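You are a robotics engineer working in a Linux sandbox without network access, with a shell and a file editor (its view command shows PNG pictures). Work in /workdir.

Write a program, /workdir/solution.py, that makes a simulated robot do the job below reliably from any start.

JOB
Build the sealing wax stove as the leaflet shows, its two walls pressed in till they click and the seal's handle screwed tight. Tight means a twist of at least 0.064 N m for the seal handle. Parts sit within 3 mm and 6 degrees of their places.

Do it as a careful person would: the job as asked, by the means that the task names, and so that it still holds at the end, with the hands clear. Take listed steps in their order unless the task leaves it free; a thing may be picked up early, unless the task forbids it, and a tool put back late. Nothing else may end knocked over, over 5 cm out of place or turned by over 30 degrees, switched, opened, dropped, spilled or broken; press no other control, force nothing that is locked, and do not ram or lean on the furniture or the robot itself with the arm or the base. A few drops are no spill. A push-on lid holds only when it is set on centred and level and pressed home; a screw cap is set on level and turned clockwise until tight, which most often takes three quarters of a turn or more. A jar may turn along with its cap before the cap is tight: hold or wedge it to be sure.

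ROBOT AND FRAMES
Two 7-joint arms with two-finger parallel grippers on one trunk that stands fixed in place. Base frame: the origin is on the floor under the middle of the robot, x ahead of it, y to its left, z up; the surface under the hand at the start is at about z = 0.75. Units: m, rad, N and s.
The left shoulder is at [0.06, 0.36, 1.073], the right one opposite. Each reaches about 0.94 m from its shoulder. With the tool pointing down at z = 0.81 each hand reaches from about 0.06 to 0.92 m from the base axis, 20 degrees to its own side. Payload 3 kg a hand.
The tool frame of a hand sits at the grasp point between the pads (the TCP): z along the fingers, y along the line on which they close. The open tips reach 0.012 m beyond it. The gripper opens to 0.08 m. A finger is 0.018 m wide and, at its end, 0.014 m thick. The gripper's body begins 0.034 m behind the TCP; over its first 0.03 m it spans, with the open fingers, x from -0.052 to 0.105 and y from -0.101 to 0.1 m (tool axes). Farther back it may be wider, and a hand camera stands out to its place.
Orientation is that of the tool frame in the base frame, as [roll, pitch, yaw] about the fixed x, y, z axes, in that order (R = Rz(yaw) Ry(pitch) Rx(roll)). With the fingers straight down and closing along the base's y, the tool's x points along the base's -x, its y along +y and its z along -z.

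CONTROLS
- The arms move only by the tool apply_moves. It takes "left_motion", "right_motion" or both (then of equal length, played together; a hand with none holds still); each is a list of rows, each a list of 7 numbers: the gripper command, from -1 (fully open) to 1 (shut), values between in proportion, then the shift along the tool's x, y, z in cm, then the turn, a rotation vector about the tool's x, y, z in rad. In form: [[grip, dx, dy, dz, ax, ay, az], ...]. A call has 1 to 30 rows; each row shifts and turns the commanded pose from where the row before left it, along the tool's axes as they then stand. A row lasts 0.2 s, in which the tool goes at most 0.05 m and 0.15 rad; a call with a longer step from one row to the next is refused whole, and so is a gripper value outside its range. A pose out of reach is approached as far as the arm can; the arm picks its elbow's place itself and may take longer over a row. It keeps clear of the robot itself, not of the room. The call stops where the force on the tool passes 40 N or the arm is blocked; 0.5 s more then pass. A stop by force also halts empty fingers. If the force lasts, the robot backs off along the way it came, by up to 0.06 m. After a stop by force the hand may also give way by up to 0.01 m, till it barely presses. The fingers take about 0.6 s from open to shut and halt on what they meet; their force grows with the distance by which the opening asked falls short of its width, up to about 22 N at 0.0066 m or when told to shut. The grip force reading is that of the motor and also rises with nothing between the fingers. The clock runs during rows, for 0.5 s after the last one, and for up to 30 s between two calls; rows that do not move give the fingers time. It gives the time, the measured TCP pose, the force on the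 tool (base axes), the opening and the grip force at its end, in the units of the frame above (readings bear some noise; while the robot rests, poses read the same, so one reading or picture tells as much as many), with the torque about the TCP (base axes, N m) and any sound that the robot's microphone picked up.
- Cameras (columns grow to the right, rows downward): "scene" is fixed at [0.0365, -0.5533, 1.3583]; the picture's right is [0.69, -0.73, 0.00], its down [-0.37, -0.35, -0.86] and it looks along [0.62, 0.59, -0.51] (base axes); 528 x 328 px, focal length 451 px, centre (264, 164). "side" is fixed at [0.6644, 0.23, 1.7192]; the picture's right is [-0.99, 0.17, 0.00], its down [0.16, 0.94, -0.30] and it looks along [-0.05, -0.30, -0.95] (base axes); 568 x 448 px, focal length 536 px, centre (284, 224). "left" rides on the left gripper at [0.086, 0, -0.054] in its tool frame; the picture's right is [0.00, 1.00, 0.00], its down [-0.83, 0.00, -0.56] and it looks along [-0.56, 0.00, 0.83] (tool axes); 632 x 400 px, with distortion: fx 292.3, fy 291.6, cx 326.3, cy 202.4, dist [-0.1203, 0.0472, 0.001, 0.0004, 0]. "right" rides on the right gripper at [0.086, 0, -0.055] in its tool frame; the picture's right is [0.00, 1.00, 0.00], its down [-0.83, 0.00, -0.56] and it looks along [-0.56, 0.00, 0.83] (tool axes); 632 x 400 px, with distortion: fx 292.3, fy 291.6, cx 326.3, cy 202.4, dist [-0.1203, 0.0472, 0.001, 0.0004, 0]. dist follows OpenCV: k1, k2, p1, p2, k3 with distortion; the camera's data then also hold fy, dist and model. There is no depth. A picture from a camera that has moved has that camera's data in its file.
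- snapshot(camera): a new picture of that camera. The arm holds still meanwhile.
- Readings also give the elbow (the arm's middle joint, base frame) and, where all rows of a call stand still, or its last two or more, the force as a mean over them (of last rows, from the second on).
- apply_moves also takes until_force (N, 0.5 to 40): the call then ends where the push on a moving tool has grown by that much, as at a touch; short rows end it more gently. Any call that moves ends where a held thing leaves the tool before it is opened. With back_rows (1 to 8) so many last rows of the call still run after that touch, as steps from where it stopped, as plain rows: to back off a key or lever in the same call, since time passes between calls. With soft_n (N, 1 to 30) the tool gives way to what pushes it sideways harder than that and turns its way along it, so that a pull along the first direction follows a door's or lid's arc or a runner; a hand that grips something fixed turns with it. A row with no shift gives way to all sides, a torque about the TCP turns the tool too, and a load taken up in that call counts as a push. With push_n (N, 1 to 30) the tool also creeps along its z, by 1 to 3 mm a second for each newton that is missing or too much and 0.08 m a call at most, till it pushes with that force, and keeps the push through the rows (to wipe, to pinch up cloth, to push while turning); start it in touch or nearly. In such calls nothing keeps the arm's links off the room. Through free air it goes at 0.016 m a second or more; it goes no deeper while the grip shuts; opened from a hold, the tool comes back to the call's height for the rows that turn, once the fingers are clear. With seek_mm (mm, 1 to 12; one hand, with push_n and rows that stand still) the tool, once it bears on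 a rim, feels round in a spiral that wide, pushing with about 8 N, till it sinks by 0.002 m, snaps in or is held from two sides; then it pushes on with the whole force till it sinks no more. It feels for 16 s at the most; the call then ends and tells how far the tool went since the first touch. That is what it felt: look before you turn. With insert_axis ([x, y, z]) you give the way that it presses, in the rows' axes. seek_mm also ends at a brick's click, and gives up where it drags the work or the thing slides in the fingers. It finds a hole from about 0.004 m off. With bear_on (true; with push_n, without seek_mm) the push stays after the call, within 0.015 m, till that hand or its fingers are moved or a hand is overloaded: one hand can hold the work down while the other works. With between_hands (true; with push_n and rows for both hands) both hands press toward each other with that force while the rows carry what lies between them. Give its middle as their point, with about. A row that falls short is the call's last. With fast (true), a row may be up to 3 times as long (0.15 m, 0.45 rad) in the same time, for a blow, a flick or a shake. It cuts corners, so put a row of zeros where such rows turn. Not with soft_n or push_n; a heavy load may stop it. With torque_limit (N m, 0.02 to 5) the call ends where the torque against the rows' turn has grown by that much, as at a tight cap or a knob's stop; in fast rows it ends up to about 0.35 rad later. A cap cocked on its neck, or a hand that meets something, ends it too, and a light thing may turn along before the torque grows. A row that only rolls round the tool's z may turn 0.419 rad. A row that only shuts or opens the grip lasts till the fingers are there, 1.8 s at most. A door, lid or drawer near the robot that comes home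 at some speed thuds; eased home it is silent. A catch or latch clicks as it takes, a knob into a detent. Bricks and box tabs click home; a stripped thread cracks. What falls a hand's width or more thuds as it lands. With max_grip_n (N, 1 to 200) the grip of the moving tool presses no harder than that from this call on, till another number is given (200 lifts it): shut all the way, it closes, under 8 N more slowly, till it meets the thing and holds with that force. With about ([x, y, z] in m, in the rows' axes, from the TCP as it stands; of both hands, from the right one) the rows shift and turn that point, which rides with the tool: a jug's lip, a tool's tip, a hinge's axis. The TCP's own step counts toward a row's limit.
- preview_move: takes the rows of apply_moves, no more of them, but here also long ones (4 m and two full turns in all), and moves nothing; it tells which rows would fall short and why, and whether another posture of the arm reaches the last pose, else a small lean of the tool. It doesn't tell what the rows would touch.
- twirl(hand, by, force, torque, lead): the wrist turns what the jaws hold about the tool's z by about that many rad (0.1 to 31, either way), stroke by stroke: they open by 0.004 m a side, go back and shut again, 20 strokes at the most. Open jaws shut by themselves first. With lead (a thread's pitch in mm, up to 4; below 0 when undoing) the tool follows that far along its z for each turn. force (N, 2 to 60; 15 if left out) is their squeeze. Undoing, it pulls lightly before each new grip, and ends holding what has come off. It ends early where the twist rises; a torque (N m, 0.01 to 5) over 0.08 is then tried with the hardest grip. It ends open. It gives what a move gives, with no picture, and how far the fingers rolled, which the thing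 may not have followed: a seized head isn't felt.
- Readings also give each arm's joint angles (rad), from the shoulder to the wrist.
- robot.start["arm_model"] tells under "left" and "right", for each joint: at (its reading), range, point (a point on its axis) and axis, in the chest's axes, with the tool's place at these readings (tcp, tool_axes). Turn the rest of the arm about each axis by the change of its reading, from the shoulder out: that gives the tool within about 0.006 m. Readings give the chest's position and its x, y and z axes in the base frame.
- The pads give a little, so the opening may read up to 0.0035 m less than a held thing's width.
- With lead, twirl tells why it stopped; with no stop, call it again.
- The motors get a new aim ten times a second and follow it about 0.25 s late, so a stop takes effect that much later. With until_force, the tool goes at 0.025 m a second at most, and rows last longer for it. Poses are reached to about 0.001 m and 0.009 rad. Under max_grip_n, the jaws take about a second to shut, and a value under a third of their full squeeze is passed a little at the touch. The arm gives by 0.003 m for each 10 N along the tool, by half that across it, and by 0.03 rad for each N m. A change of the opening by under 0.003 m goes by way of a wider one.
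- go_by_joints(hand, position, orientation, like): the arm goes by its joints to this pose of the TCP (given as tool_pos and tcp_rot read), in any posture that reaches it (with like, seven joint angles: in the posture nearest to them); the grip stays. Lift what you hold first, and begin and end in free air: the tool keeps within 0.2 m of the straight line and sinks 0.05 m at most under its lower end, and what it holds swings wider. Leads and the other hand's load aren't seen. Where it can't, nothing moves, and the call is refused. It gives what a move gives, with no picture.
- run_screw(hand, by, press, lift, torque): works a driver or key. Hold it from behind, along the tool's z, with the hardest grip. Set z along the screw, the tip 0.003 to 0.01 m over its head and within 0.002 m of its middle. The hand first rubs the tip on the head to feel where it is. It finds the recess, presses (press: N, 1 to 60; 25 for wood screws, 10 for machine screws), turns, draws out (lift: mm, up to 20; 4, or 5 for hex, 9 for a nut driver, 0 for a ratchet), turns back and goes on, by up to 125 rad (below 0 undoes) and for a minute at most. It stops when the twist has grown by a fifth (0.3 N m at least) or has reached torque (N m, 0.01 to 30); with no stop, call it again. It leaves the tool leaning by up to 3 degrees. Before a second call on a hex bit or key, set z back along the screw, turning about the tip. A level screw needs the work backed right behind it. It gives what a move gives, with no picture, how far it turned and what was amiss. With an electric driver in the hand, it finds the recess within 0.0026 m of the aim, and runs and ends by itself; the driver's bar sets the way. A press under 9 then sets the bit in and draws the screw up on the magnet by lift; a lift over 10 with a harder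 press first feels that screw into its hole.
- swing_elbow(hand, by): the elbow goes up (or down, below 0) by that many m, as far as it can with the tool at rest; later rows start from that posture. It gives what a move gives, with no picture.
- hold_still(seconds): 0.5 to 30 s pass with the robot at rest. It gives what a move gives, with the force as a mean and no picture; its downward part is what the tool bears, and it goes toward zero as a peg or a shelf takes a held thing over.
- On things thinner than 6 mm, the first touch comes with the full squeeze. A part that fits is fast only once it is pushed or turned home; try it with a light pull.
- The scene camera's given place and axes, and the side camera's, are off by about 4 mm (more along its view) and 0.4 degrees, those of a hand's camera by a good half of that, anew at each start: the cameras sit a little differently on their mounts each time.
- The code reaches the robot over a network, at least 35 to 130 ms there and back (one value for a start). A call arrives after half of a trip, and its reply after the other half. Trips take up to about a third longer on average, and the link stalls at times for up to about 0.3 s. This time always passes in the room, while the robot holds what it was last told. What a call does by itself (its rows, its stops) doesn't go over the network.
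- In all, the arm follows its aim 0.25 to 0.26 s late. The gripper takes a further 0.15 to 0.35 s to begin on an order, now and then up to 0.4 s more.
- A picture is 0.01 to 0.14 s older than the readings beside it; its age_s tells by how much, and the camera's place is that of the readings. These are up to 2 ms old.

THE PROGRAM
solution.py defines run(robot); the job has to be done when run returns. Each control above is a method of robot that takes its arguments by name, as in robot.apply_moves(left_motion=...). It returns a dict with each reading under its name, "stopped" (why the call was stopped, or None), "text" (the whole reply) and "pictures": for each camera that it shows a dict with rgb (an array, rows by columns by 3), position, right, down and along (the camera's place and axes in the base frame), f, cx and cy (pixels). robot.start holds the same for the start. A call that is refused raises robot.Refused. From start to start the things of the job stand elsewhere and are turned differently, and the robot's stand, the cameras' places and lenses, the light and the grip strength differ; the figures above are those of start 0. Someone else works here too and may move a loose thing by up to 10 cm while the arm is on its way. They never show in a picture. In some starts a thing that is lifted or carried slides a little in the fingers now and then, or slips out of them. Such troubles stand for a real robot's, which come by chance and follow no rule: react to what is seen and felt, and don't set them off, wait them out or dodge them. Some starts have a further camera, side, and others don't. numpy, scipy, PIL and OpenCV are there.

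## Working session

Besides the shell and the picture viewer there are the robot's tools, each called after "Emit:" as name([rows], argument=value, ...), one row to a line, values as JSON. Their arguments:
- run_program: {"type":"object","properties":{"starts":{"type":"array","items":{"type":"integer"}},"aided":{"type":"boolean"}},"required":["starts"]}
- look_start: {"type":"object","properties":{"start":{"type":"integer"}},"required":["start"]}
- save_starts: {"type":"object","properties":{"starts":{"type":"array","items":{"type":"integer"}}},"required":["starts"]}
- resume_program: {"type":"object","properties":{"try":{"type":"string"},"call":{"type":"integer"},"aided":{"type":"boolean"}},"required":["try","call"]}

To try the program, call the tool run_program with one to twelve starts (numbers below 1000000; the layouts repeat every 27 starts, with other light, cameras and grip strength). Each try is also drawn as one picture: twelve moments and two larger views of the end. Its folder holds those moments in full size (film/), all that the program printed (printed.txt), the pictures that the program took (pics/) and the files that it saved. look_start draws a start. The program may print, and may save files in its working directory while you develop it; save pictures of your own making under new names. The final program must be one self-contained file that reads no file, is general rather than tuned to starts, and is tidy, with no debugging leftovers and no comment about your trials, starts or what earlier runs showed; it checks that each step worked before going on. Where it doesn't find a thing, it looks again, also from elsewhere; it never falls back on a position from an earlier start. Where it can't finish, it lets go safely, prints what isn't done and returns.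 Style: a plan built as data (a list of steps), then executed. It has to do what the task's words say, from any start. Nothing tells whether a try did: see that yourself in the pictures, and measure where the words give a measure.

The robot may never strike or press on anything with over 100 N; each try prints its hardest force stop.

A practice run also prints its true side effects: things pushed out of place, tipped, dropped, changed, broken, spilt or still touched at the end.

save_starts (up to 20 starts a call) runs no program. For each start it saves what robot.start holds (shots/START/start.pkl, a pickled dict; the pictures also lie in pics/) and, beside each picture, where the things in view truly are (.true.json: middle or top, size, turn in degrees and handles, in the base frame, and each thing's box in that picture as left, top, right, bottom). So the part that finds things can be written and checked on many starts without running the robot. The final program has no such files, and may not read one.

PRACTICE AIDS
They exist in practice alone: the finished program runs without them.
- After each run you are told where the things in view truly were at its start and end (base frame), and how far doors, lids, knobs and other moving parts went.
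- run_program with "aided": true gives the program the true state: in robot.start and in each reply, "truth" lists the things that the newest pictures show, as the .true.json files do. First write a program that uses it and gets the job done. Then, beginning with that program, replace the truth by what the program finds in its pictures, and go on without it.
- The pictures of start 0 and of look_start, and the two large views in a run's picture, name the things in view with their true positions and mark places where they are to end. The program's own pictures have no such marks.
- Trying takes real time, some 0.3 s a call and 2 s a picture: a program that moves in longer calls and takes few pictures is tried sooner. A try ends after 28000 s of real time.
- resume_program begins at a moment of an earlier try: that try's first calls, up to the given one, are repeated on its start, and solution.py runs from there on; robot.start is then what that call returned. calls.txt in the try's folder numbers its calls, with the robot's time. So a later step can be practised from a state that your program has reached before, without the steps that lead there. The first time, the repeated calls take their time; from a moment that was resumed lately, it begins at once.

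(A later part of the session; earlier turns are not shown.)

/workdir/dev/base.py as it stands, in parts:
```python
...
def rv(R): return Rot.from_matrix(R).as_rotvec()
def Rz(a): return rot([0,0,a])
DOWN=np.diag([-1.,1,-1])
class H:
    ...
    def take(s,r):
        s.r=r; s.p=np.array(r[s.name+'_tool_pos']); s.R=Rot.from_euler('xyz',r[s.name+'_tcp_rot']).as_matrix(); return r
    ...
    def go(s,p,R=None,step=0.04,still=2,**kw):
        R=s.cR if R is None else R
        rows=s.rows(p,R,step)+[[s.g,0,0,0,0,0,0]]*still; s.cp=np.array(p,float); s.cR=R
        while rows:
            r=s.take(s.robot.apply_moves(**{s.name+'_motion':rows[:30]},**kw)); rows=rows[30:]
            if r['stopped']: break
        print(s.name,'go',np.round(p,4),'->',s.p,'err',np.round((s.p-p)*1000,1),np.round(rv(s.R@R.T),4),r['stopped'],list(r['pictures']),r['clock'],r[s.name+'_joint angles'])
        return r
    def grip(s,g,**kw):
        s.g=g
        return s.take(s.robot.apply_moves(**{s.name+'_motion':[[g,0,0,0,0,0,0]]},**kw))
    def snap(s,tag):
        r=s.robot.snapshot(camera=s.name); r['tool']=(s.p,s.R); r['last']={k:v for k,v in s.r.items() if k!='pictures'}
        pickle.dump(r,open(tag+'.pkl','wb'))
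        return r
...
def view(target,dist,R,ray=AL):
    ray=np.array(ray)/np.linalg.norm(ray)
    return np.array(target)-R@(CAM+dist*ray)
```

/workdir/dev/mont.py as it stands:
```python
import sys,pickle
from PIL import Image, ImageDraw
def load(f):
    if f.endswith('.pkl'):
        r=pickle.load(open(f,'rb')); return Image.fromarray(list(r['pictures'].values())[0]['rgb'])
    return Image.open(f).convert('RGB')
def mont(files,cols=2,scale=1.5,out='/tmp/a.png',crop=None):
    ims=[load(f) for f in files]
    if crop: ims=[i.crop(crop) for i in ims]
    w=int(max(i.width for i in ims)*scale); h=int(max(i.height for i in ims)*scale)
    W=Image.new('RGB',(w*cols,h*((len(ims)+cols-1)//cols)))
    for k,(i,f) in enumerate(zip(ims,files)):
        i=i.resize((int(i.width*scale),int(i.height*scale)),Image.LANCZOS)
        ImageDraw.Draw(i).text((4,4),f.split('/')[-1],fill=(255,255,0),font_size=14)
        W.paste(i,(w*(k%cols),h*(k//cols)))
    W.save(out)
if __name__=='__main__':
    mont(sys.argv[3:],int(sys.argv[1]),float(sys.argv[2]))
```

View /tmp/a.png

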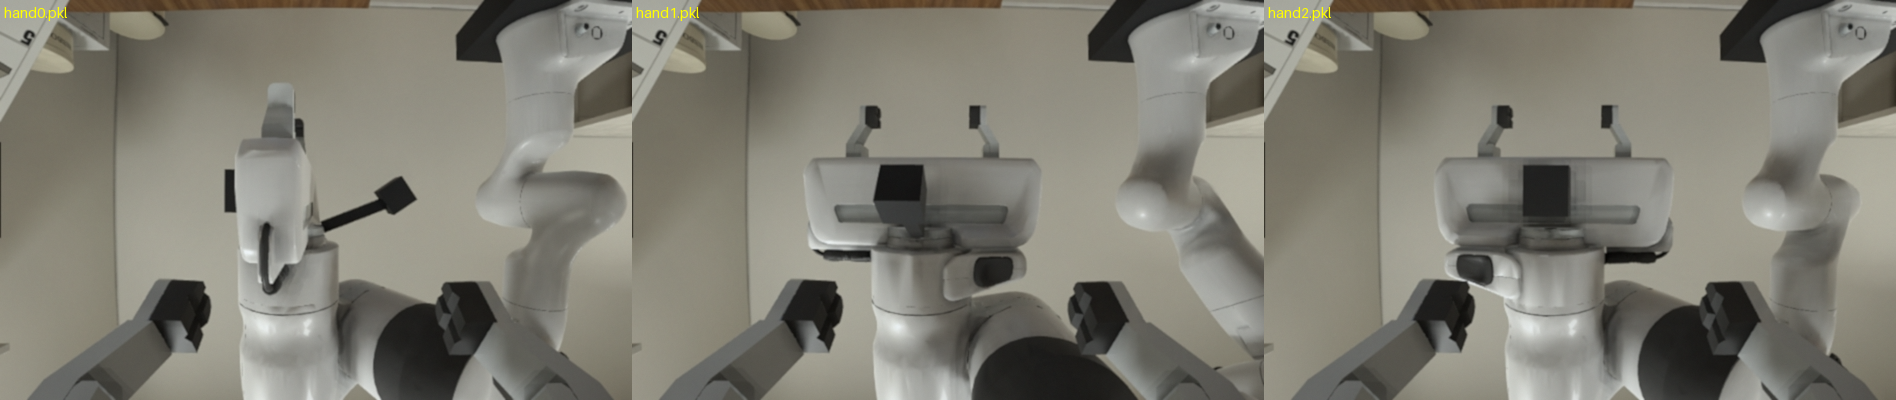

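```bash
cd /workdir; python3 - <<'E'
import sys; sys.path.insert(0,'dev')
from mont import mont
d='runs/005_start25/'
mont([d+f'{n}{i}.pkl' for n in ('head','light','pot') for i in (0,1,4)]+[d+'pan0.pkl',d+'pan4.pkl',d+'pan5.pkl'],3,2.3,'/tmp/a.png',(196,10,456,220))
mont([d+f'handle{i}.pkl' for i in (0,2,3)]+[d+f'hob{i}.pkl' for i in (0,2,3)]+[d+f'wall{i}.pkl' for i in (0,2,3)],3,1,'/tmp/b.png')
E
```

```text
(no output)
```

View /tmp/a.png

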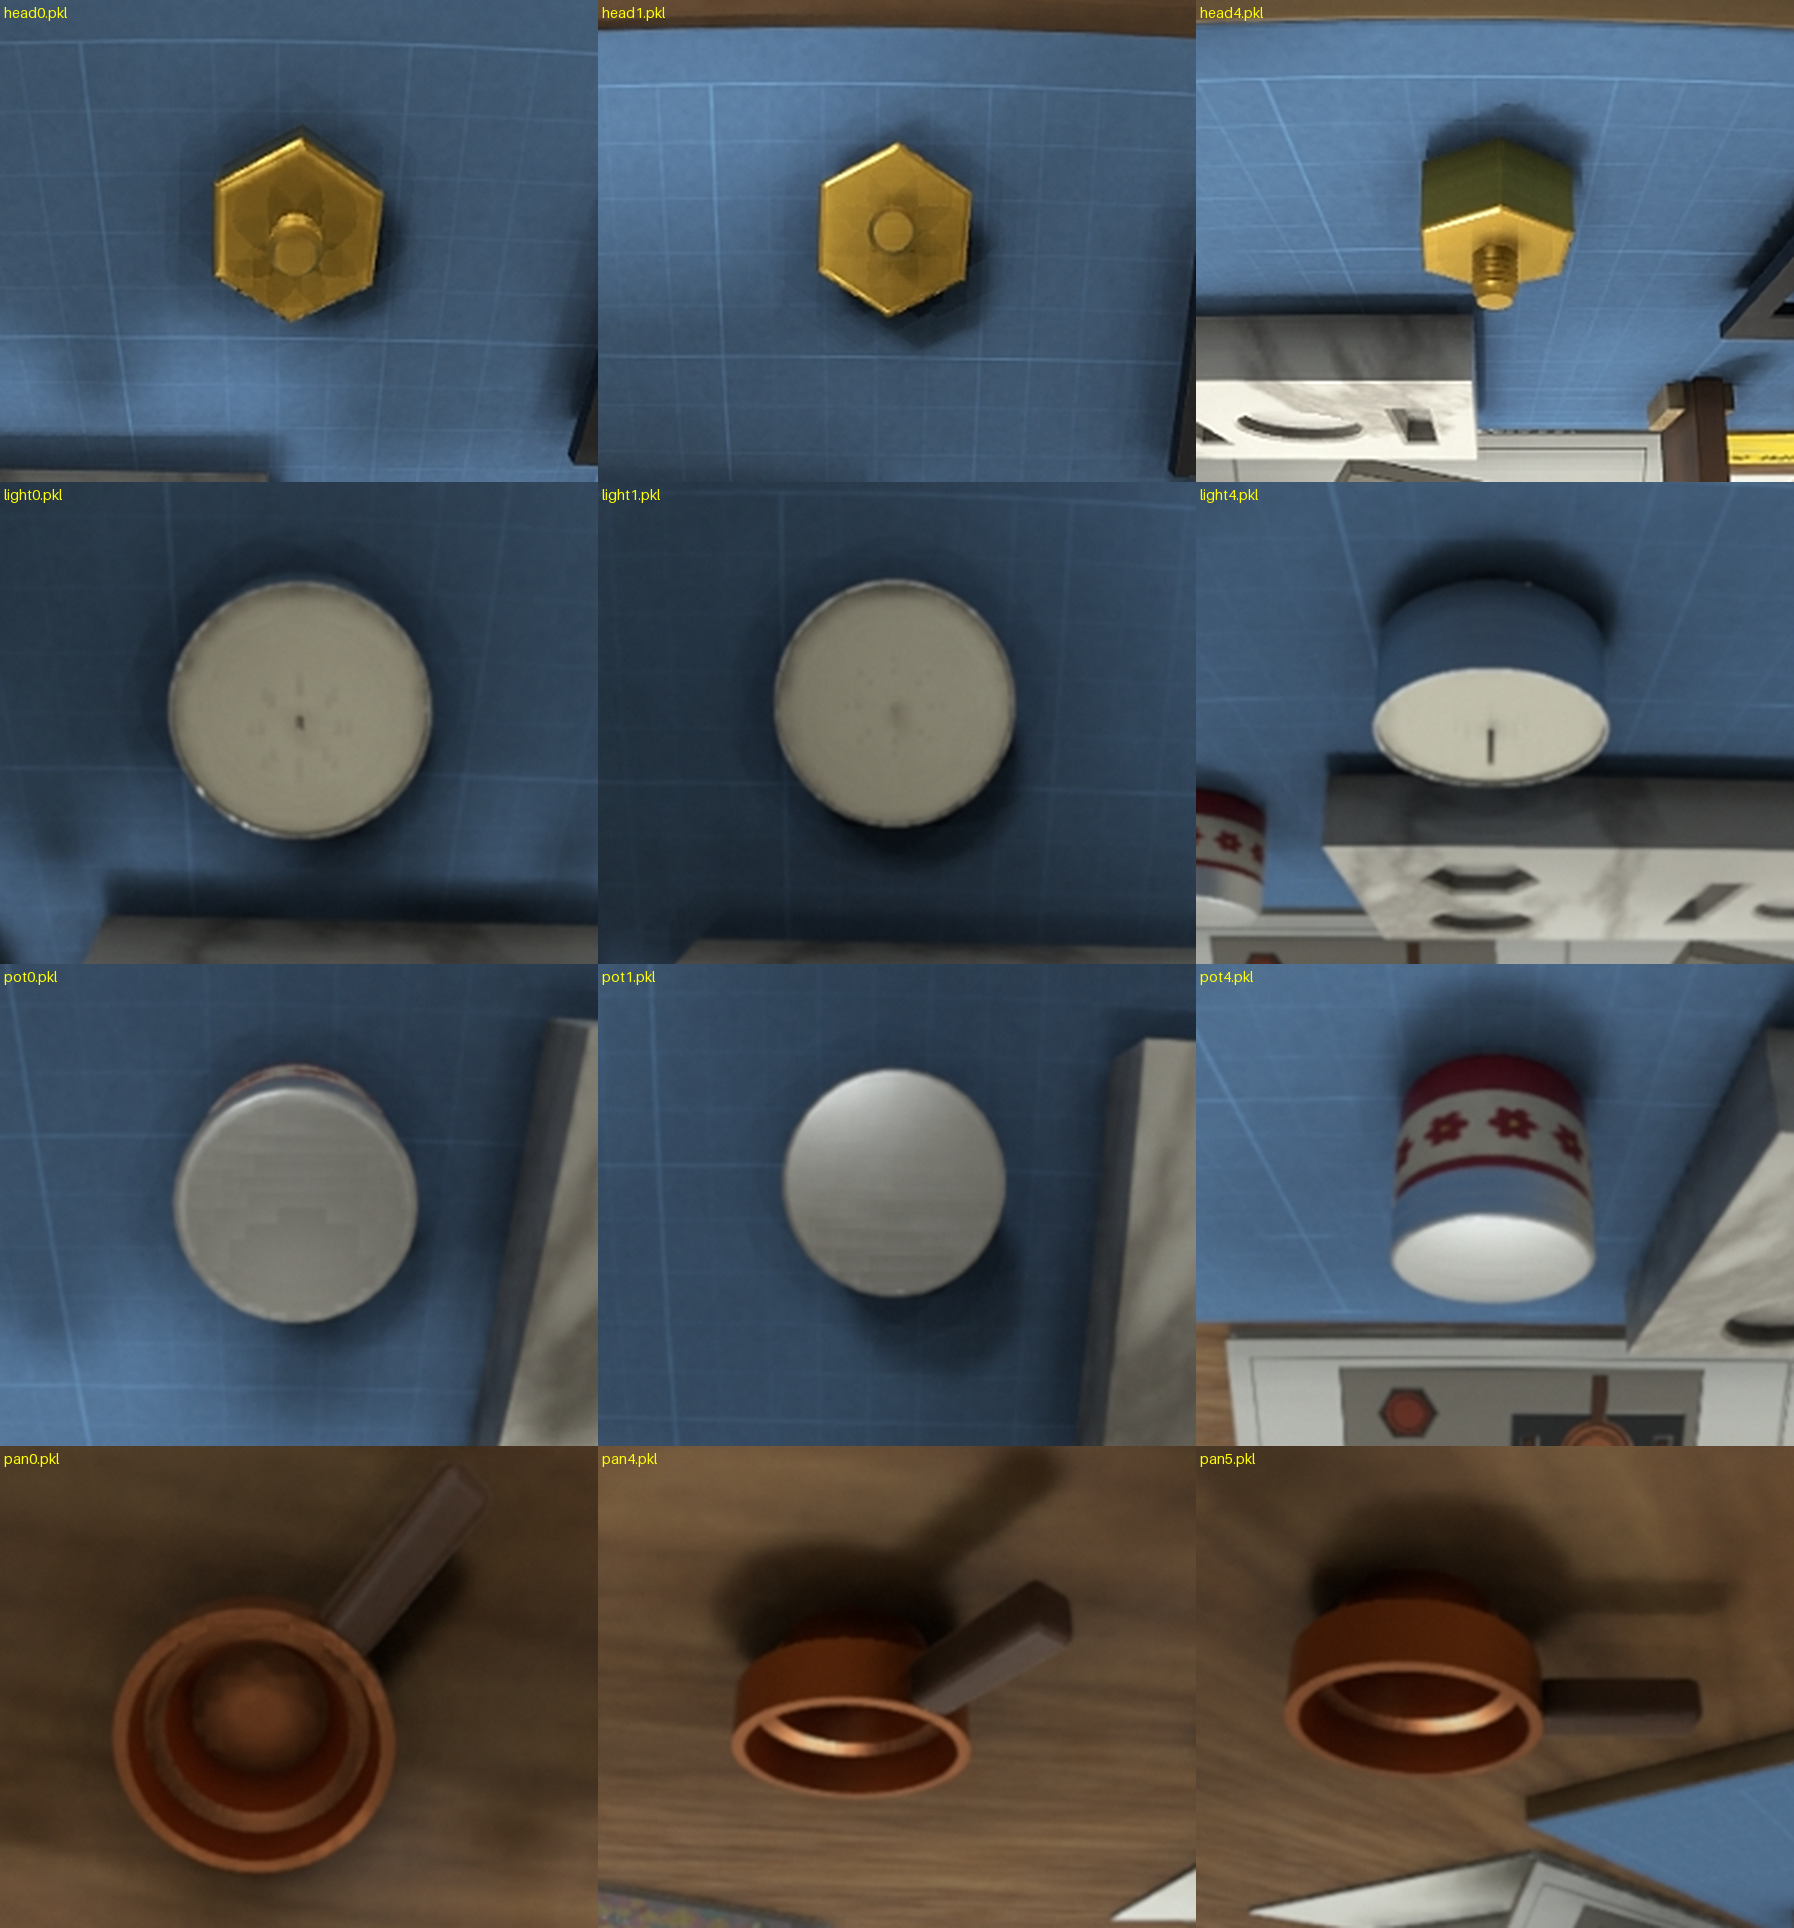

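View /tmp/b.png

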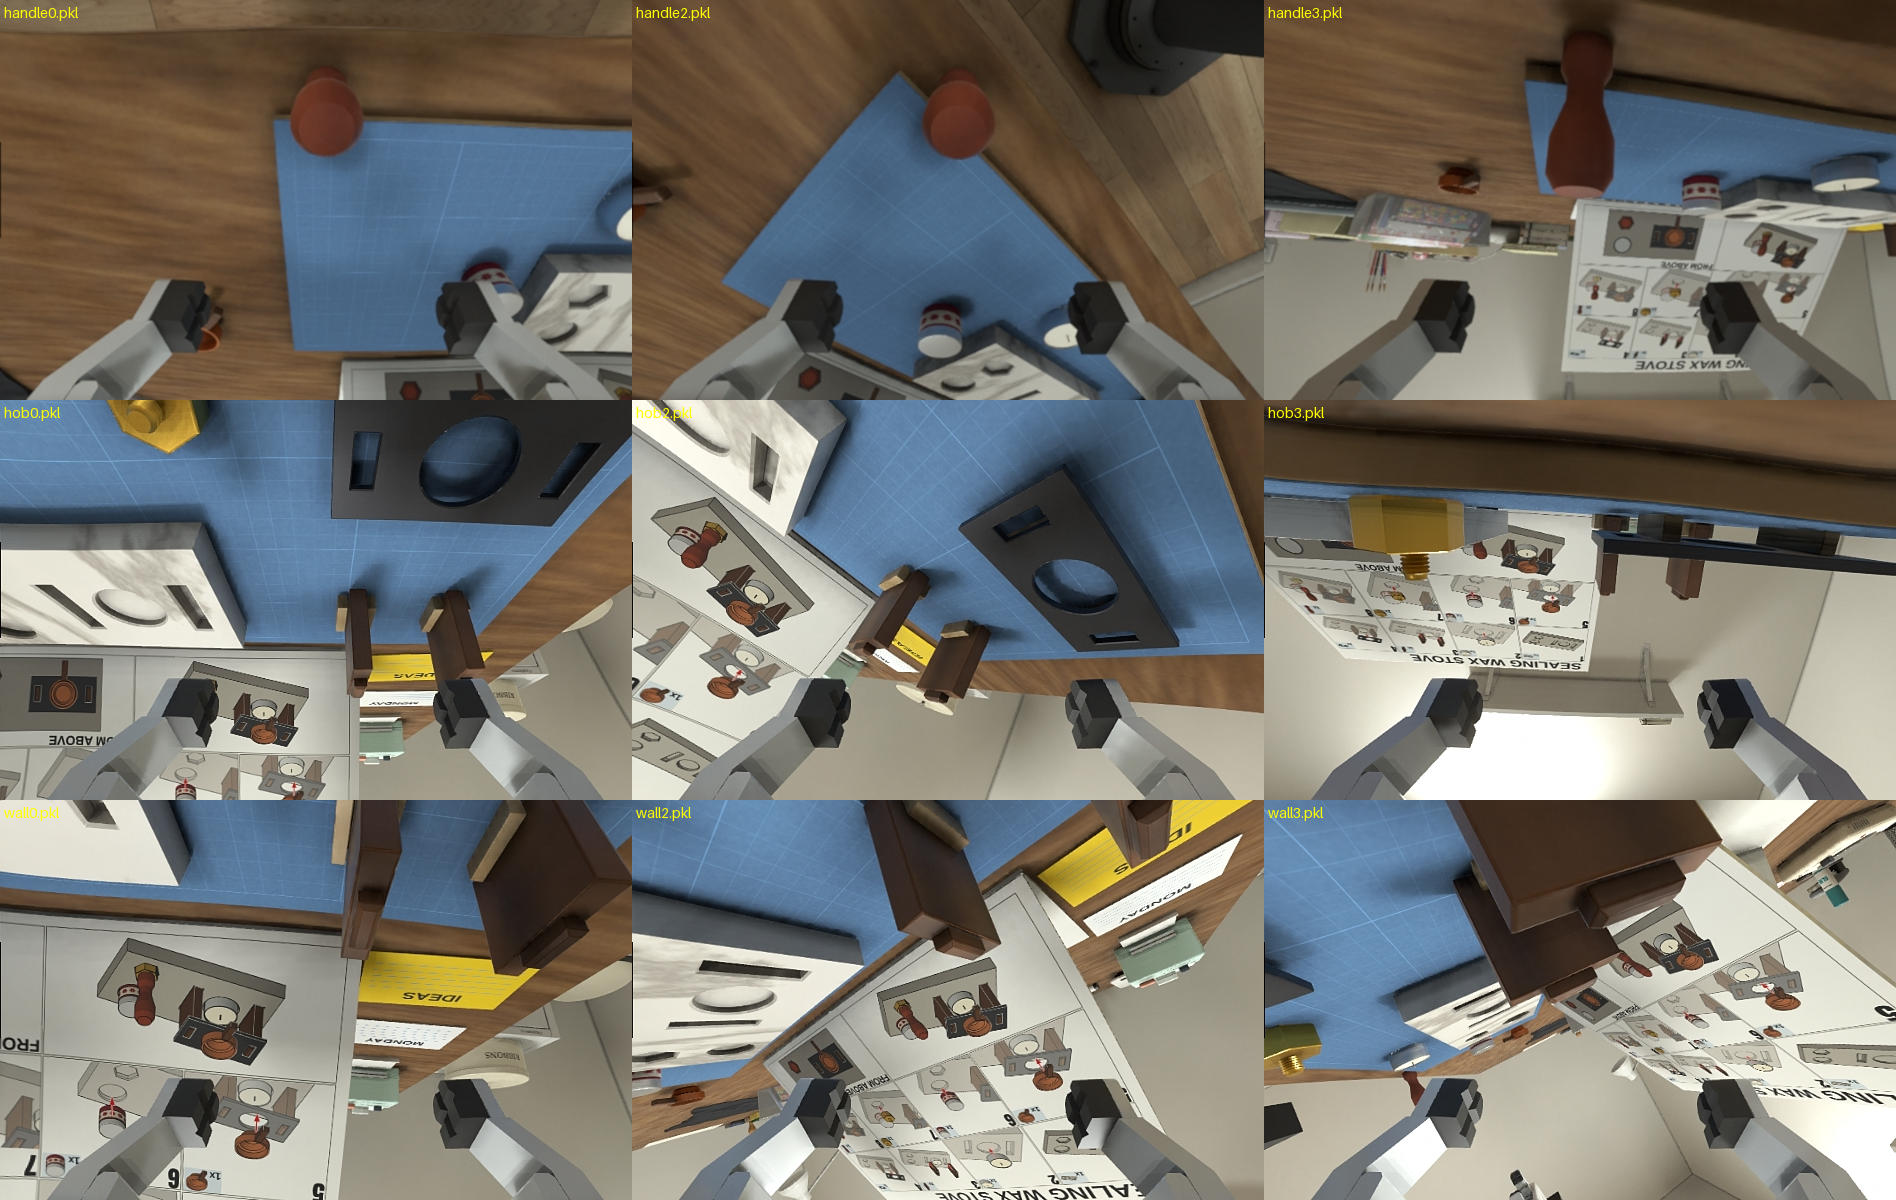

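```bash
cd /workdir
cat > dev/meas.py <<'E'
import pickle, numpy as np, cv2, json
from scipy.spatial.transform import Rotation as Rot
from scipy.optimize import least_squares
from scipy.ndimage import map_coordinates
def rot(v): return Rot.from_rotvec(v).as_matrix()
def T(p=(0,0,0),w=(0,0,0)):
    M=np.eye(4); M[:3,:3]=rot(w); M[:3,3]=p; return M
def ap(M,P): return P@M[:3,:3].T+M[:3,3]
class V:
    def __init__(s,f):
        r=pickle.load(open(f,'rb')); s.r=r; s.name,p=list(r['pictures'].items())[0]; s.set(p)
    def set(s,p):
        s.p=p; s.rgb=p['rgb']; M=np.eye(4); M[:3,:3]=Rot.from_matrix(np.c_[p['right'],p['down'],p['along']]).as_matrix(); M[:3,3]=p['position']; s.G=M; s.fix=np.eye(4)
        s.im=cv2.GaussianBlur(s.rgb.astype(np.float32),(0,0),0.7); s.intr=np.zeros(3)
    @property
    def M(s): return s.G@s.fix
    def proj(s,P):
        M=s.M; q=(P-M[:3,3])@M[:3,:3]; x=q[...,0]/q[...,2]; y=q[...,1]/q[...,2]; k1,k2,p1,p2,k3=s.p['dist']; r=x*x+y*y
        k1=k1+s.intr[1]
        g=1+r*(k1+r*(k2+r*k3)); f=1+s.intr[0]
        return np.stack([f*s.p['f']*(x*g+2*p1*x*y+p2*(r+2*x*x))+s.p['cx'],f*s.p['fy']*(y*g+p1*(r+2*y*y)+2*p2*x*y)+s.p['cy']],-1)
    def ray(s,uv):
        K=np.array([[s.p['f'],0,s.p['cx']],[0,s.p['fy'],s.p['cy']],[0,0,1]])
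        q=cv2.undistortPointsIter(np.array(uv,float).reshape(-1,1,2),K,np.array(s.p['dist']),None,None,(3,50,1e-9))[:,0]
        return np.c_[q,np.ones(len(q))]@s.M[:3,:3].T
    def onz(s,uv,z):
        d=s.ray(uv); c=s.M[:3,3]; return c+d*((z-c[2])/d[:,2:])
    def search(s,uv,n,L):
        t=np.arange(-L-1,L+1.01,0.25); Q=uv[:,None]+t[None,:,None]*n[:,None]
        pr=np.stack([map_coordinates(s.im[...,c],[Q[...,1],Q[...,0]],order=1,mode='nearest') for c in range(3)],-1)
        g=np.linalg.norm(pr[:,4:]-pr[:,:-4],axis=-1); tt=t[2:-2]
        k=np.argmax(g*np.exp(-0.5*(tt/(L*0.9))**2),1)
        w=g*(np.abs(tt[None]-tt[k][:,None])<1.3); w=np.clip(w-0.6*w.max(1,keepdims=True),0,None)**1+1e-9
        return (w*tt).sum(1)/w.sum(1), g[np.arange(len(k)),k]
    def ortho(s,M,xr,yr,res):
        X,Y=np.meshgrid(np.arange(*xr,res),np.arange(yr[1],yr[0],-res))
        uv=s.proj(ap(M,np.stack([X,Y,0*X],-1))).astype(np.float32)
        return cv2.remap(s.rgb,uv[...,0],uv[...,1],cv2.INTER_CUBIC)
def poly(C,z,n=12,closed=True):
    C=np.array(C,float); P=[];D=[]
    for a,b in zip(C,np.roll(C,-1,0) if closed else C[1:]):
        t=np.linspace(0.1,0.9,n)[:,None]; P.append(np.c_[a+t*(b-a),np.full(n,z)]); D.append(np.tile(np.r_[(b-a)/np.linalg.norm(b-a),0],(n,1)))
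    return np.vstack(P),np.vstack(D)
def rect(x,y,a,b,z,n=12): return poly([(x-a/2,y-b/2),(x+a/2,y-b/2),(x+a/2,y+b/2),(x-a/2,y+b/2)],z,n)
def circ(x,y,r,z,n=48):
    a=np.arange(n)*2*np.pi/n; return np.c_[x+r*np.cos(a),y+r*np.sin(a),np.full(n,z)],np.c_[-np.sin(a),np.cos(a),0*a]
def hexa(x,y,af,z,n=8):
    a=np.arange(6)*np.pi/3; r=af/np.sqrt(3); return poly(np.c_[x+r*np.cos(a),y+r*np.sin(a)],z,n)
def cat(L): return np.vstack([l[0] for l in L]),np.vstack([l[1] for l in L])
def fit(views,model,x0,Ls=(12,6,3,2,1.5),scale=None,prior=None):
    """model(x,view)->(P,D) in base frame; may set view.fix"""
    x=np.array(x0,float); x0=x.copy()
    for L in Ls:
        obs=[]
        for v in views:
            P,D=model(x,v); uv=v.proj(P); t=v.proj(P+1e-4*D)-uv; t/=np.linalg.norm(t,axis=1,keepdims=True); n=np.c_[t[:,1],-t[:,0]]
            o,g=v.search(uv,n,L); ok=(g>6)&(uv[:,0]>5)&(uv[:,0]<626)&(uv[:,1]>3)&(uv[:,1]<275)
            obs.append((uv+o[:,None]*n,n,ok))
        def res(x):
            r=[(((v.proj(model(x,v)[0])-q)*n).sum(1))[ok] for v,(q,n,ok) in zip(views,obs)]
            if prior is not None: r.append((x-x0)/prior*0.3)
            return np.concatenate(r)
        s=least_squares(res,x,loss='cauchy',f_scale=max(0.3,L/5),x_scale='jac'); x=s.x
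    print('n',len(s.fun),'med',np.median(np.abs(s.fun)))
    return x
def draw(v,P,z=4,crop=None):
    uv=v.proj(P)
    if crop is None:
        lo=np.maximum(uv.min(0)-15,0).astype(int); hi=np.minimum(uv.max(0)+15,[632,400]).astype(int)
    else: lo,hi=np.array(crop[:2]),np.array(crop[2:])
    im=cv2.resize(v.rgb[lo[1]:hi[1],lo[0]:hi[0]],None,fx=z,fy=z,interpolation=cv2.INTER_CUBIC)
    for q in (uv-lo+0.5)*z-0.5: cv2.circle(im,(int(round(q[0])),int(round(q[1]))),1,(0,255,0),-1)
    return im
def save(ims,f='/tmp/a.png',cols=3):
    h=max(i.shape[0] for i in ims); w=max(i.shape[1] for i in ims); rows=(len(ims)+cols-1)//cols
    W=np.zeros((h*rows,w*min(cols,len(ims)),3),np.uint8)
    for k,i in enumerate(ims): W[h*(k//cols):h*(k//cols)+i.shape[0],w*(k%cols):w*(k%cols)+i.shape[1]]=i
    cv2.imwrite(f,W[...,::-1])
E
cat > dev/m1.py <<'E'
from meas import *
np.set_printoptions(precision=2,suppress=True,linewidth=150)
d='/workdir/runs/005_start25/'
vs=[V(d+f'slab{i}.pkl') for i in range(7)]
def model(x,v):
    v.fix=T(x[:3],x[3:6]); M=T([x[6],x[7],x[8]],[0,0,x[9]])
    P,D=rect(0,0,0.196,0.1,0,40)
    c=ap(np.linalg.inv(M),v.M[:3,3])
    return ap(M,P),D@M[:3,:3].T
x=fit(vs,model,[0]*6+[0.584,-0.066,0.778,np.radians(-91)],prior=np.array([.003]*3+[.005]*3+[1]*4))
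print(x*1000)
M=T(x[6:9],[0,0,x[9]]); np.save('/tmp/x25.npy',x)
im=np.median([v.ortho(M,(-0.105,0.105),(-0.055,0.055),0.000125) for v in vs],0).astype(np.uint8)
for k in range(-10,11):
    u=int((k*0.01+0.105)/0.000125); cv2.line(im,(u,0),(u,12),(255,0,0)); cv2.putText(im,str(k*10),(u,25),0,0.4,(255,0,0))
for k in range(-5,6):
    u=int((0.055-k*0.01)/0.000125); cv2.line(im,(0,u),(12,u),(255,0,0)); cv2.putText(im,str(k*10),(14,u),0,0.4,(255,0,0))
save([im])
E
cd dev; python3 m1.py
```

```text
n 901 med 0.11567269287449367
[    0.24     2.9      5.19     4.32     5.99    -8.42   584.01   -66.29   777.64 -1580.18]
```

View /tmp/a.png

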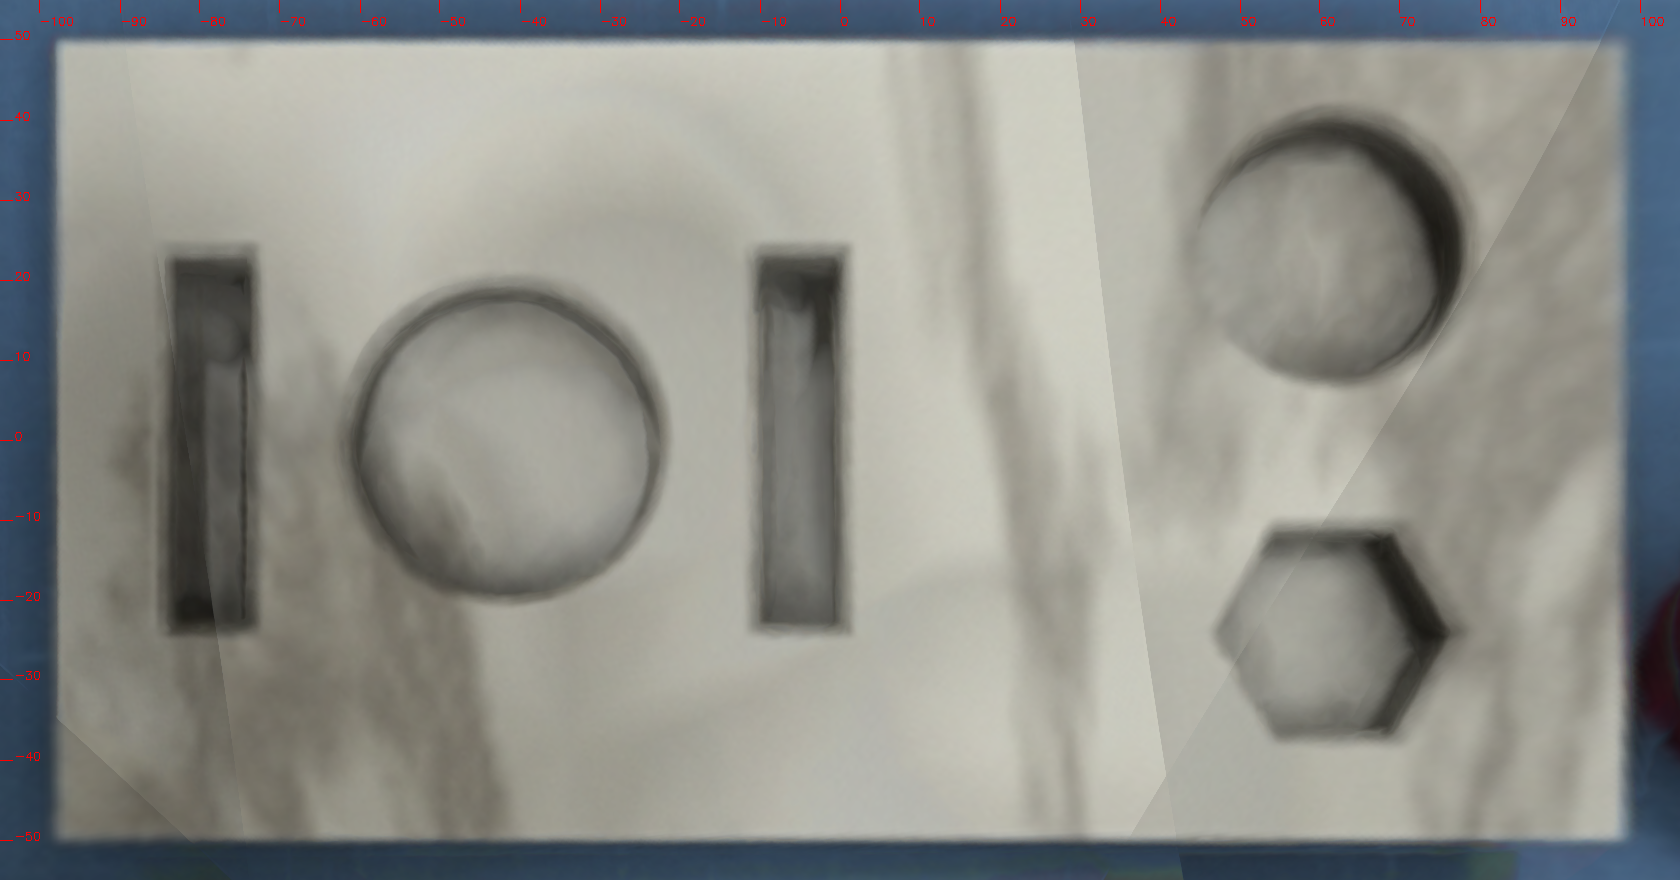

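```bash
cd /workdir; python3 - <<'E'
s=open('dev/base.py').read()
s=s.replace("""        R=s.cR if R is None else R
""","""        R=s.R if R is None else R
        s.cp=s.p.copy(); s.cR=s.R.copy()
""")
s=s.replace("print(s.name,'go',np.round(p,4),'->',s.p,'err',np.round((s.p-p)*1000,1),np.round(rv(s.R@R.T),4),r['stopped'],list(r['pictures']),r['clock'],r[s.name+'_joint angles'])",
"print(s.name[0],np.round(p,4),'err',np.round((s.p-p)*1000,1),np.round(rv(s.R@R.T)*1000),r['stopped'],r['clock'],r[s.name+'_force'],np.round(r[s.name+'_joint angles'],2))")
open('dev/base.py','w').write(s)
E
cat dev/base.py > solution.py; cat >> solution.py <<'E'
def extra(r):
    print('   >>',[l for l in r['text'].split('\n') if not l.startswith(('left_','right_','chest','clock'))])
def run(robot):
    R=H(robot,'right'); L=H(robot,'left')
    r=robot.preview_move(right_motion=[[-1,0,0,10,0,0,0],[-1,-20,0,0,0,0,0]]); print(r)
    r=robot.preview_move(right_motion=[[-1,0,0,10,0,0,0],[-1,-60,0,0,0,0,0],[-1,60,0,0,0,0,0]]); print(r['text'])
    r=robot.preview_move(right_motion=[[-1,0,0,0,0,0,2],[-1,0,0,0,0,0,2],[-1,0,0,0,0,0,2]]); print(r['text'])
    r=robot.preview_move(right_motion=[[-1,0,0,0,0,0,-2],[-1,0,0,0,0,0,-2]]); print(r['text'])
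    R.go([0.45,-0.4,1.0],DOWN)
    p=np.array([0.55,0.1,0.9])
    for k in range(4): L.go(p,DOWN)
    for d in ([0.0005,0,0],[0.001,0,0],[0.001,0.0005,0],[0,0,0],[0,0,-0.001]):
        L.go(p+d,DOWN,still=0)
    for k in range(3):
        r=L.take(robot.hold_still(seconds=0.5)); print(L.p,r['left_force'],r['left_torque'])
    def tour(h,name,c,views):
        for i,(yaw,pitch,d,ray) in enumerate(views):
            Q=Rz(yaw)@rot([0,-pitch,0])@DOWN
            p=view(c,d,Q,ray)
            if i==0:
                h.go([h.cp[0],h.cp[1],0.93]); h.go([p[0],p[1],0.93],Q)
            h.go(p,Q); h.snap('%s%d'%(name,i))
    mid=[-0.3,0,0.95]
    tour(L,'slab',[0.584,-0.066,0.778],[(0,0,0.17,mid),(0,-0.3,0.17,mid),(0.9,0,0.17,mid),(-0.9,0,0.17,mid),(-1.57,0,0.17,mid),(0,0.3,0.17,mid)])
    tour(L,'wellA',[0.584,-0.024,0.778],[(0,-0.3,0.11,mid)])
    tour(L,'wellB',[0.584,-0.128,0.778],[(0,-0.3,0.11,mid)])
    tour(L,'hob',[0.501,0.139,0.769],[(0,0,0.13,mid),(0,-0.3,0.13,mid),(0.8,0,0.13,mid),(-1.2,0.3,0.13,mid)])
    tour(L,'wall',[0.611,0.137,0.79],[(0,0,0.14,mid),(0,-0.3,0.14,mid),(-0.8,0.3,0.15,mid),(-1.4,0.4,0.15,mid)])
    L.go([0.5,0.2,1.0],DOWN)
    r=L.take(robot.go_by_joints(hand='left',position=[0.5,0.3,1.0],orientation=[3.1416,0,1.0],like=[0.1,-0.2,0,2.4,0,0.9,2.0])); extra(r); print(L.p,r['clock'],r['left_tcp_rot'],r['left_joint angles'])
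    L.go([0.5,0.3,0.95])
    r=L.take(robot.go_by_joints(hand='left',position=[0.5,0.3,1.0],orientation=[3.1416,0,0],like=[0.1,-0.2,0,2.4,0,0.9,-3.0])); extra(r); print(L.p,r['clock'],r['left_tcp_rot'],r['left_joint angles'])
    L.go([0.5,0.3,0.95])
    L.go([0.5,0.1,0.95])
    r=L.take(robot.go_by_joints(hand='left',position=[0.5,0.3,1.0],orientation=[3.1416,0,3.1416],like=[0.1,-0.2,0,2.4,0,0.9,0])); extra(r); print(L.p,r['clock'],r['left_tcp_rot'],r['left_joint angles'])
    for g in (0,0.5,1,-1):
        r=L.grip(g); extra(r); print(g,r['clock'],r['left_gripper_width'],r['left_gripper_force']); L.snap('grip%s'%g)
E
```

```text
(no output)
```

Emit:
run_program(starts=[25])

```text
start 25: the program ran to its end; ended at 101 s after 74 calls; force stops 0; side effects: none; picture: runs/006_start25/film.png
truly, at the start (base frame, m): stone slab middle [0.584, -0.066, 0.769], turned -91.0 degrees; tea light middle [0.489, -0.125, 0.767], turned -175.0 degrees; hob plate middle [0.501, 0.139, 0.769], turned -91.0 degrees; melting pan middle [0.614, -0.421, 0.76], turned -127.0 degrees; wax bead pot middle [0.556, -0.202, 0.773], turned 62.0 degrees; six-sided seal head middle [0.481, 0.038, 0.77], turned 116.0 degrees; side wall middle [0.612, 0.168, 0.788], turned -91.0 degrees; side wall middle [0.611, 0.108, 0.788], turned -91.0 degrees; seal handle middle [0.427, -0.318, 0.781], turned -164.0 degrees; blue project board middle [0.554, -0.066, 0.759], turned -91.0 degrees; index card middle [0.74, 0.19, 0.751], turned -87.0 degrees; wax stove leaflet middle [0.785, -0.09, 0.883], turned -90.0 degrees; index card middle [0.86, 0.19, 0.751], turned -90.0 degrees
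truly, at the end (base frame, m): stone slab middle [0.584, -0.066, 0.769], turned -91.0 degrees; tea light middle [0.489, -0.125, 0.767], turned -175.0 degrees; hob plate middle [0.501, 0.139, 0.769], turned -91.0 degrees; melting pan middle [0.614, -0.421, 0.76], turned -127.0 degrees; wax bead pot middle [0.556, -0.202, 0.773], turned 62.0 degrees; six-sided seal head middle [0.481, 0.038, 0.77], turned 116.0 degrees; side wall middle [0.612, 0.168, 0.788], turned -91.0 degrees; side wall middle [0.611, 0.108, 0.788], turned -91.0 degrees; seal handle middle [0.427, -0.318, 0.781], turned -164.0 degrees; index card middle [0.74, 0.19, 0.751], turned -87.0 degrees; blue project board middle [0.554, -0.066, 0.759], turned -91.0 degrees
truly, parts that move: print key slides from 0 (shut) to 2 (open) mm: -0 at the start, -0 to -0 on the way, -0 at the end; printer power switch slides from 0 (shut) to 12 (open) mm: 0 at the start, 0 to 0 on the way, 0 at the end
 0.72  0.44]
l [0.5479 0.139  0.839 ] err [-0.5 -0.5  0. ] [-1.  2.  6.] None 51.2 [-0.6, -0.4, -0.8] [ 0.33  0.36  0.09  2.27 -0.06  0.51  0.48]
l [0.5664 0.139  0.822 ] err [ 0.5  0.1 -0.3] [ 1.  2. -6.] None 53.0 [0.1, 0.3, -0.1] [0.25 0.54 0.14 1.98 0.05 0.92 0.34]
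l [0.5336 0.1726 0.839 ] err [-0.2  0.2  0.1] [-0. -5.  3.] None 55.7 [0.6, -0.9, 0.1] [ 0.44  0.3  -0.06  2.37  0.03  0.47  1.16]
l [0.5097 0.1166 0.8497] err [0.5 0.  0.1] [-2.  1.  2.] None 60.0 [0.8, -0.2, -0.3] [-0.29  0.35  0.71  2.5  -0.02  0.17 -0.8 ]
l [0.5097 0.1166 0.93  ] err [-0.7 -1.3 -0.1] [-1.  2. -1.] None 61.9 [-0.2, -0.9, -0.4] [-0.52  0.09  1.    2.49  0.33  0.39 -1.02]
l [0.6548 0.137  0.93  ] err [0.4 2.  0. ] [2. 0. 6.] None 64.7 [-0.4, -0.8, 0.4] [-0.05  0.46  0.44  1.87 -0.25  0.87  0.52]
l [0.6548 0.137  0.8695] err [ 0.1 -0.5  0.8] [ 2. -3. -6.] None 66.2 [-0.6, -0.4, -0.5] [-0.01  0.56  0.4   1.88 -0.3   0.76  0.55]
l [0.6764 0.137  0.853 ] err [ 0.  -0.6 -0.7] [-1.  2. -1.] None 68.0 [0.0, -0.9, -1.3] [ 0.01  0.8   0.41  1.48 -0.2   1.21  0.44]
l [0.6198 0.1279 0.8871] err [-0.   0.6  0.9] [ 0. -0.  4.] None 70.9 [0.2, -0.1, 0.2] [-0.31  0.46  0.66  2.2  -0.38  0.33 -0.19]
l [0.6115 0.1341 0.8879] err [ 0.7  0.2 -0. ] [-5.  1.  4.] None 73.2 [-0.5, 0.0, 0.0] [-0.68  0.65  1.    2.18 -0.37  0.45 -0.9 ]
l [0.5 0.2 1. ] err [ 0.1 -1.1  0. ] [ 6. -4. -4.] None 76.6 [-0.1, -0.2, 0.1] [-0.78 -0.32  1.11  2.42  0.36  0.9   0.08]
   >> []
[0.5001 0.2994 0.9998] 81.8 [3.14, 0.0, 1.004] [1.709, -1.384, -1.272, 2.393, -1.225, 1.63, -1.14]
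l [0.5  0.3  0.95] err [-0.1  0.2  0.6] [0. 0. 0.] None 83.3 [-0.2, 0.1, -0.2] [ 1.7  -1.41 -1.38  2.44 -1.33  1.57 -1.13]
   >> []
[0.5004 0.2998 1.    ] 86.6 [-3.14, 0.003, 0.0] [0.195, -0.211, -0.059, 2.503, -0.017, 0.853, -2.993]
l [0.5  0.3  0.95] err [-0.2  0.  -0.1] [-0.  2.  0.] None 88.1 [0.5, -0.2, 0.0] [ 0.2  -0.12 -0.06  2.55 -0.01  0.71 -3.  ]
l [0.5  0.1  0.95] err [-0.7  0.   0.7] [-3. -4.  2.] None 90.3 [-0.1, 0.1, -0.3] [ 0.39  0.06  0.15  2.34 -0.01  0.75 -2.6 ]
   >> []
[0.5003 0.3    0.9999] 94.9 [-3.14, 0.005, 3.138] [0.08, -0.215, 0.056, 2.512, 0.016, 0.841, 0.12]
   >> ["left joints allow a turn about the tool's z of: [3.84, -1.92]"]
0 96.1 0.0402 0.1
   >> ["left joints allow a turn about the tool's z of: [3.84, -1.92]"]
0.5 97.6 0.02 0.0
   >> ["left joints allow a turn about the tool's z of: [3.84, -1.92]"]
1 99.0 0.0 21.0
   >> ["left joints allow a turn about the tool's z of: [3.84, -1.92]"]
-1 100.6 0.0802 0.1
```

```bash
cd /workdir; cut -c1-420 runs/006_start25/printed.txt | head -32
```

```text
{'stopped': None, 'text': 'every row is in reach', 'every row is in reach': '', 'pictures': {}}
right hand would fall short: row 2, 3 (row 2: the arm is stretched; short by 0.252 m and 0.0 rad; another posture of the arm reaches the last pose)
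right hand would fall short: row 2, 3 (row 2: joint 2, 7 at its end (1 is at the shoulder); short by 0.002 m and 1.309 rad; another posture of the arm reaches the last pose)
every row is in reach
r [ 0.45 -0.4   1.  ] err [ 0.9 -0.2  0.1] [-1.  0. -1.] None 2.7 [0.0, -0.3, 0.0] [ 0.03 -0.38 -0.14  2.66 -0.07  0.86 -0.05]
l [0.55 0.1  0.9 ] err [ 0.6 -0.9 -0.5] [-1.  0. -1.] None 5.0 [-0.2, -0.1, 0.3] [ 0.36  0.27  0.13  2.2  -0.06  0.67  0.53]
l [0.55 0.1  0.9 ] err [0.  0.2 0.4] [-1.  0. -1.] None 6.2 [0.3, 0.2, 0.4] [ 0.36  0.27  0.13  2.2  -0.05  0.67  0.52]
l [0.55 0.1  0.9 ] err [0.  0.2 0.4] [-1.  0. -1.] None 7.5 [0.1, -0.5, 0.4] [ 0.36  0.27  0.13  2.2  -0.05  0.67  0.52]
l [0.55 0.1  0.9 ] err [ 0.2  0.  -0.7] [-1.  0. -1.] None 8.8 [-0.2, -0.8, -0.7] [ 0.36  0.27  0.13  2.2  -0.05  0.67  0.52]
l [0.5505 0.1    0.9   ] err [-0.4 -0.2  0.5] [-1.  0. -1.] None 9.6 [-0.4, -0.5, -1.0] [ 0.36  0.27  0.13  2.2  -0.05  0.67  0.52]
l [0.551 0.1   0.9  ] err [ 0.   0.5 -0.5] [-1.  0. -1.] None 10.5 [-0.2, 0.1, -0.1] [ 0.36  0.27  0.13  2.2  -0.05  0.67  0.52]
l [0.551  0.1005 0.9   ] err [ 0.   0.  -0.3] [-1.  0. -1.] None 11.4 [0.2, 0.1, 0.6] [ 0.36  0.27  0.13  2.2  -0.05  0.67  0.52]
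l [0.55 0.1  0.9 ] err [ 0.1 -0.1  0.8] [-1.  0. -1.] None 12.3 [-0.4, -0.3, 0.4] [ 0.36  0.27  0.13  2.2  -0.05  0.68  0.52]
l [0.55  0.1   0.899] err [ 0.  -0.1 -0.6] [-1.  0. -1.] None 13.1 [-0.5, 0.6, -0.4] [ 0.36  0.27  0.13  2.2  -0.06  0.67  0.53]
[0.55   0.0999 0.8986] [0.1, 0.9, 0.1] [-0.03, -0.01, -0.02]
[0.55   0.0999 0.8986] [0.6, -0.2, 0.1] [0.03, -0.02, -0.01]
[0.55   0.0999 0.8986] [0.5, 0.8, -0.2] [-0.01, -0.02, -0.03]
l [0.55 0.1  0.93] err [-0.6 -0.1 -0.3] [ 6. -2.  9.] None 17.8 [0.2, -0.6, -0.3] [ 0.36  0.21  0.13  2.19 -0.05  0.74  0.53]
l [ 0.6188 -0.066   0.93  ] err [-0.8 -0.8  1.1] [-1. -2. -6.] None 19.9 [0.1, 0.1, -0.4] [ 0.52  0.62  0.16  1.55 -0.11  0.98  0.71]
l [ 0.6188 -0.066   0.8861] err [ 0.2  0.1 -0.8] [2. 0. 4.] None 21.4 [0.0, 0.5, -0.3] [ 0.53  0.69  0.15  1.56 -0.12  0.9   0.72]
l [ 0.6492 -0.066   0.871 ] err [-0.   0.6  0.2] [-3.  4.  2.] None 23.3 [1.0, -0.2, -0.6] [0.46 1.   0.2  1.02 0.   1.39 0.6 ]
l [ 0.6056 -0.0387  0.8861] err [ 0.4 -0.1 -0.5] [ 1. -2. -1.] None 25.9 [-0.8, 0.2, -0.3] [ 0.64  0.6  -0.01  1.7   0.01  0.84  1.52]
l [ 0.6056 -0.0933  0.8861] err [ 0.1 -0.  -0.7] [ 4.  1. -1.] None 29.8 [0.9, -0.8, 0.5] [ 0.45  0.73  0.3   1.52 -0.25  0.94 -0.07]
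l [ 0.584  -0.1008  0.8861] err [-0.2 -0.3 -0.6] [-2. -1. -5.] None 32.0 [-0.4, 0.2, 0.4] [ 0.37  0.72  0.43  1.58 -0.35  0.92 -0.65]
l [ 0.5853 -0.066   0.8916] err [-0.5  0.1  0.4] [-2. -0.  3.] None 35.7 [-0.3, -0.7, -0.4] [ 0.73  0.52 -0.03  1.89 -0.36  0.53  1.  ]
l [ 0.5853 -0.066   0.93  ] err [ 0.2 -0.4 -0.2] [0. 0. 0.] None 37.1 [-0.5, 0.9, -0.4] [ 0.72  0.46 -0.01  1.88 -0.34  0.6   0.97]
l [ 0.6496 -0.024   0.93  ] err [0.  0.8 0.5] [ 5.  3. -2.] None 39.2 [0.4, 0.7, -0.9] [0.44 0.82 0.14 1.17 0.05 1.42 0.54]
l [ 0.6496 -0.024   0.811 ] err [ 0.6 -1.1 -0.8] [-3. -2. -3.] None 40.8 [0.3, -1.1, 0.3] [0.45 0.98 0.13 1.2  0.04 1.22 0.52]
l [ 0.6496 -0.024   0.93  ] err [-1.1 -0.4  0.3] [0. 0. 0.] None 42.7 [-1.2, 0.0, -0.3] [0.44 0.81 0.14 1.19 0.06 1.4  0.54]
l [ 0.6496 -0.128   0.93  ] err [-0.2 20.8  0.1] [ 3. -2.  8.] None 44.1 [-0.6, 0.3, 0.7] [0.58 1.22 0.17 0.46 0.02 1.71 0.66]
l [ 0.6496 -0.128   0.811 ] err [-1.5 10.3 50.3] [-5. -3.  1.] None 45.4 [0.5, 0.1, 0.5] [0.58 1.3  0.17 0.49 0.02 1.6  0.65]
l [ 0.6496 -0.128   0.93  ] err [ -2.4   9.3 -58. ] [0. 0. 0.] None 46.4 [0.0, 0.3, -0.5] [0.59 1.3  0.18 0.46 0.01 1.62 0.66]
```

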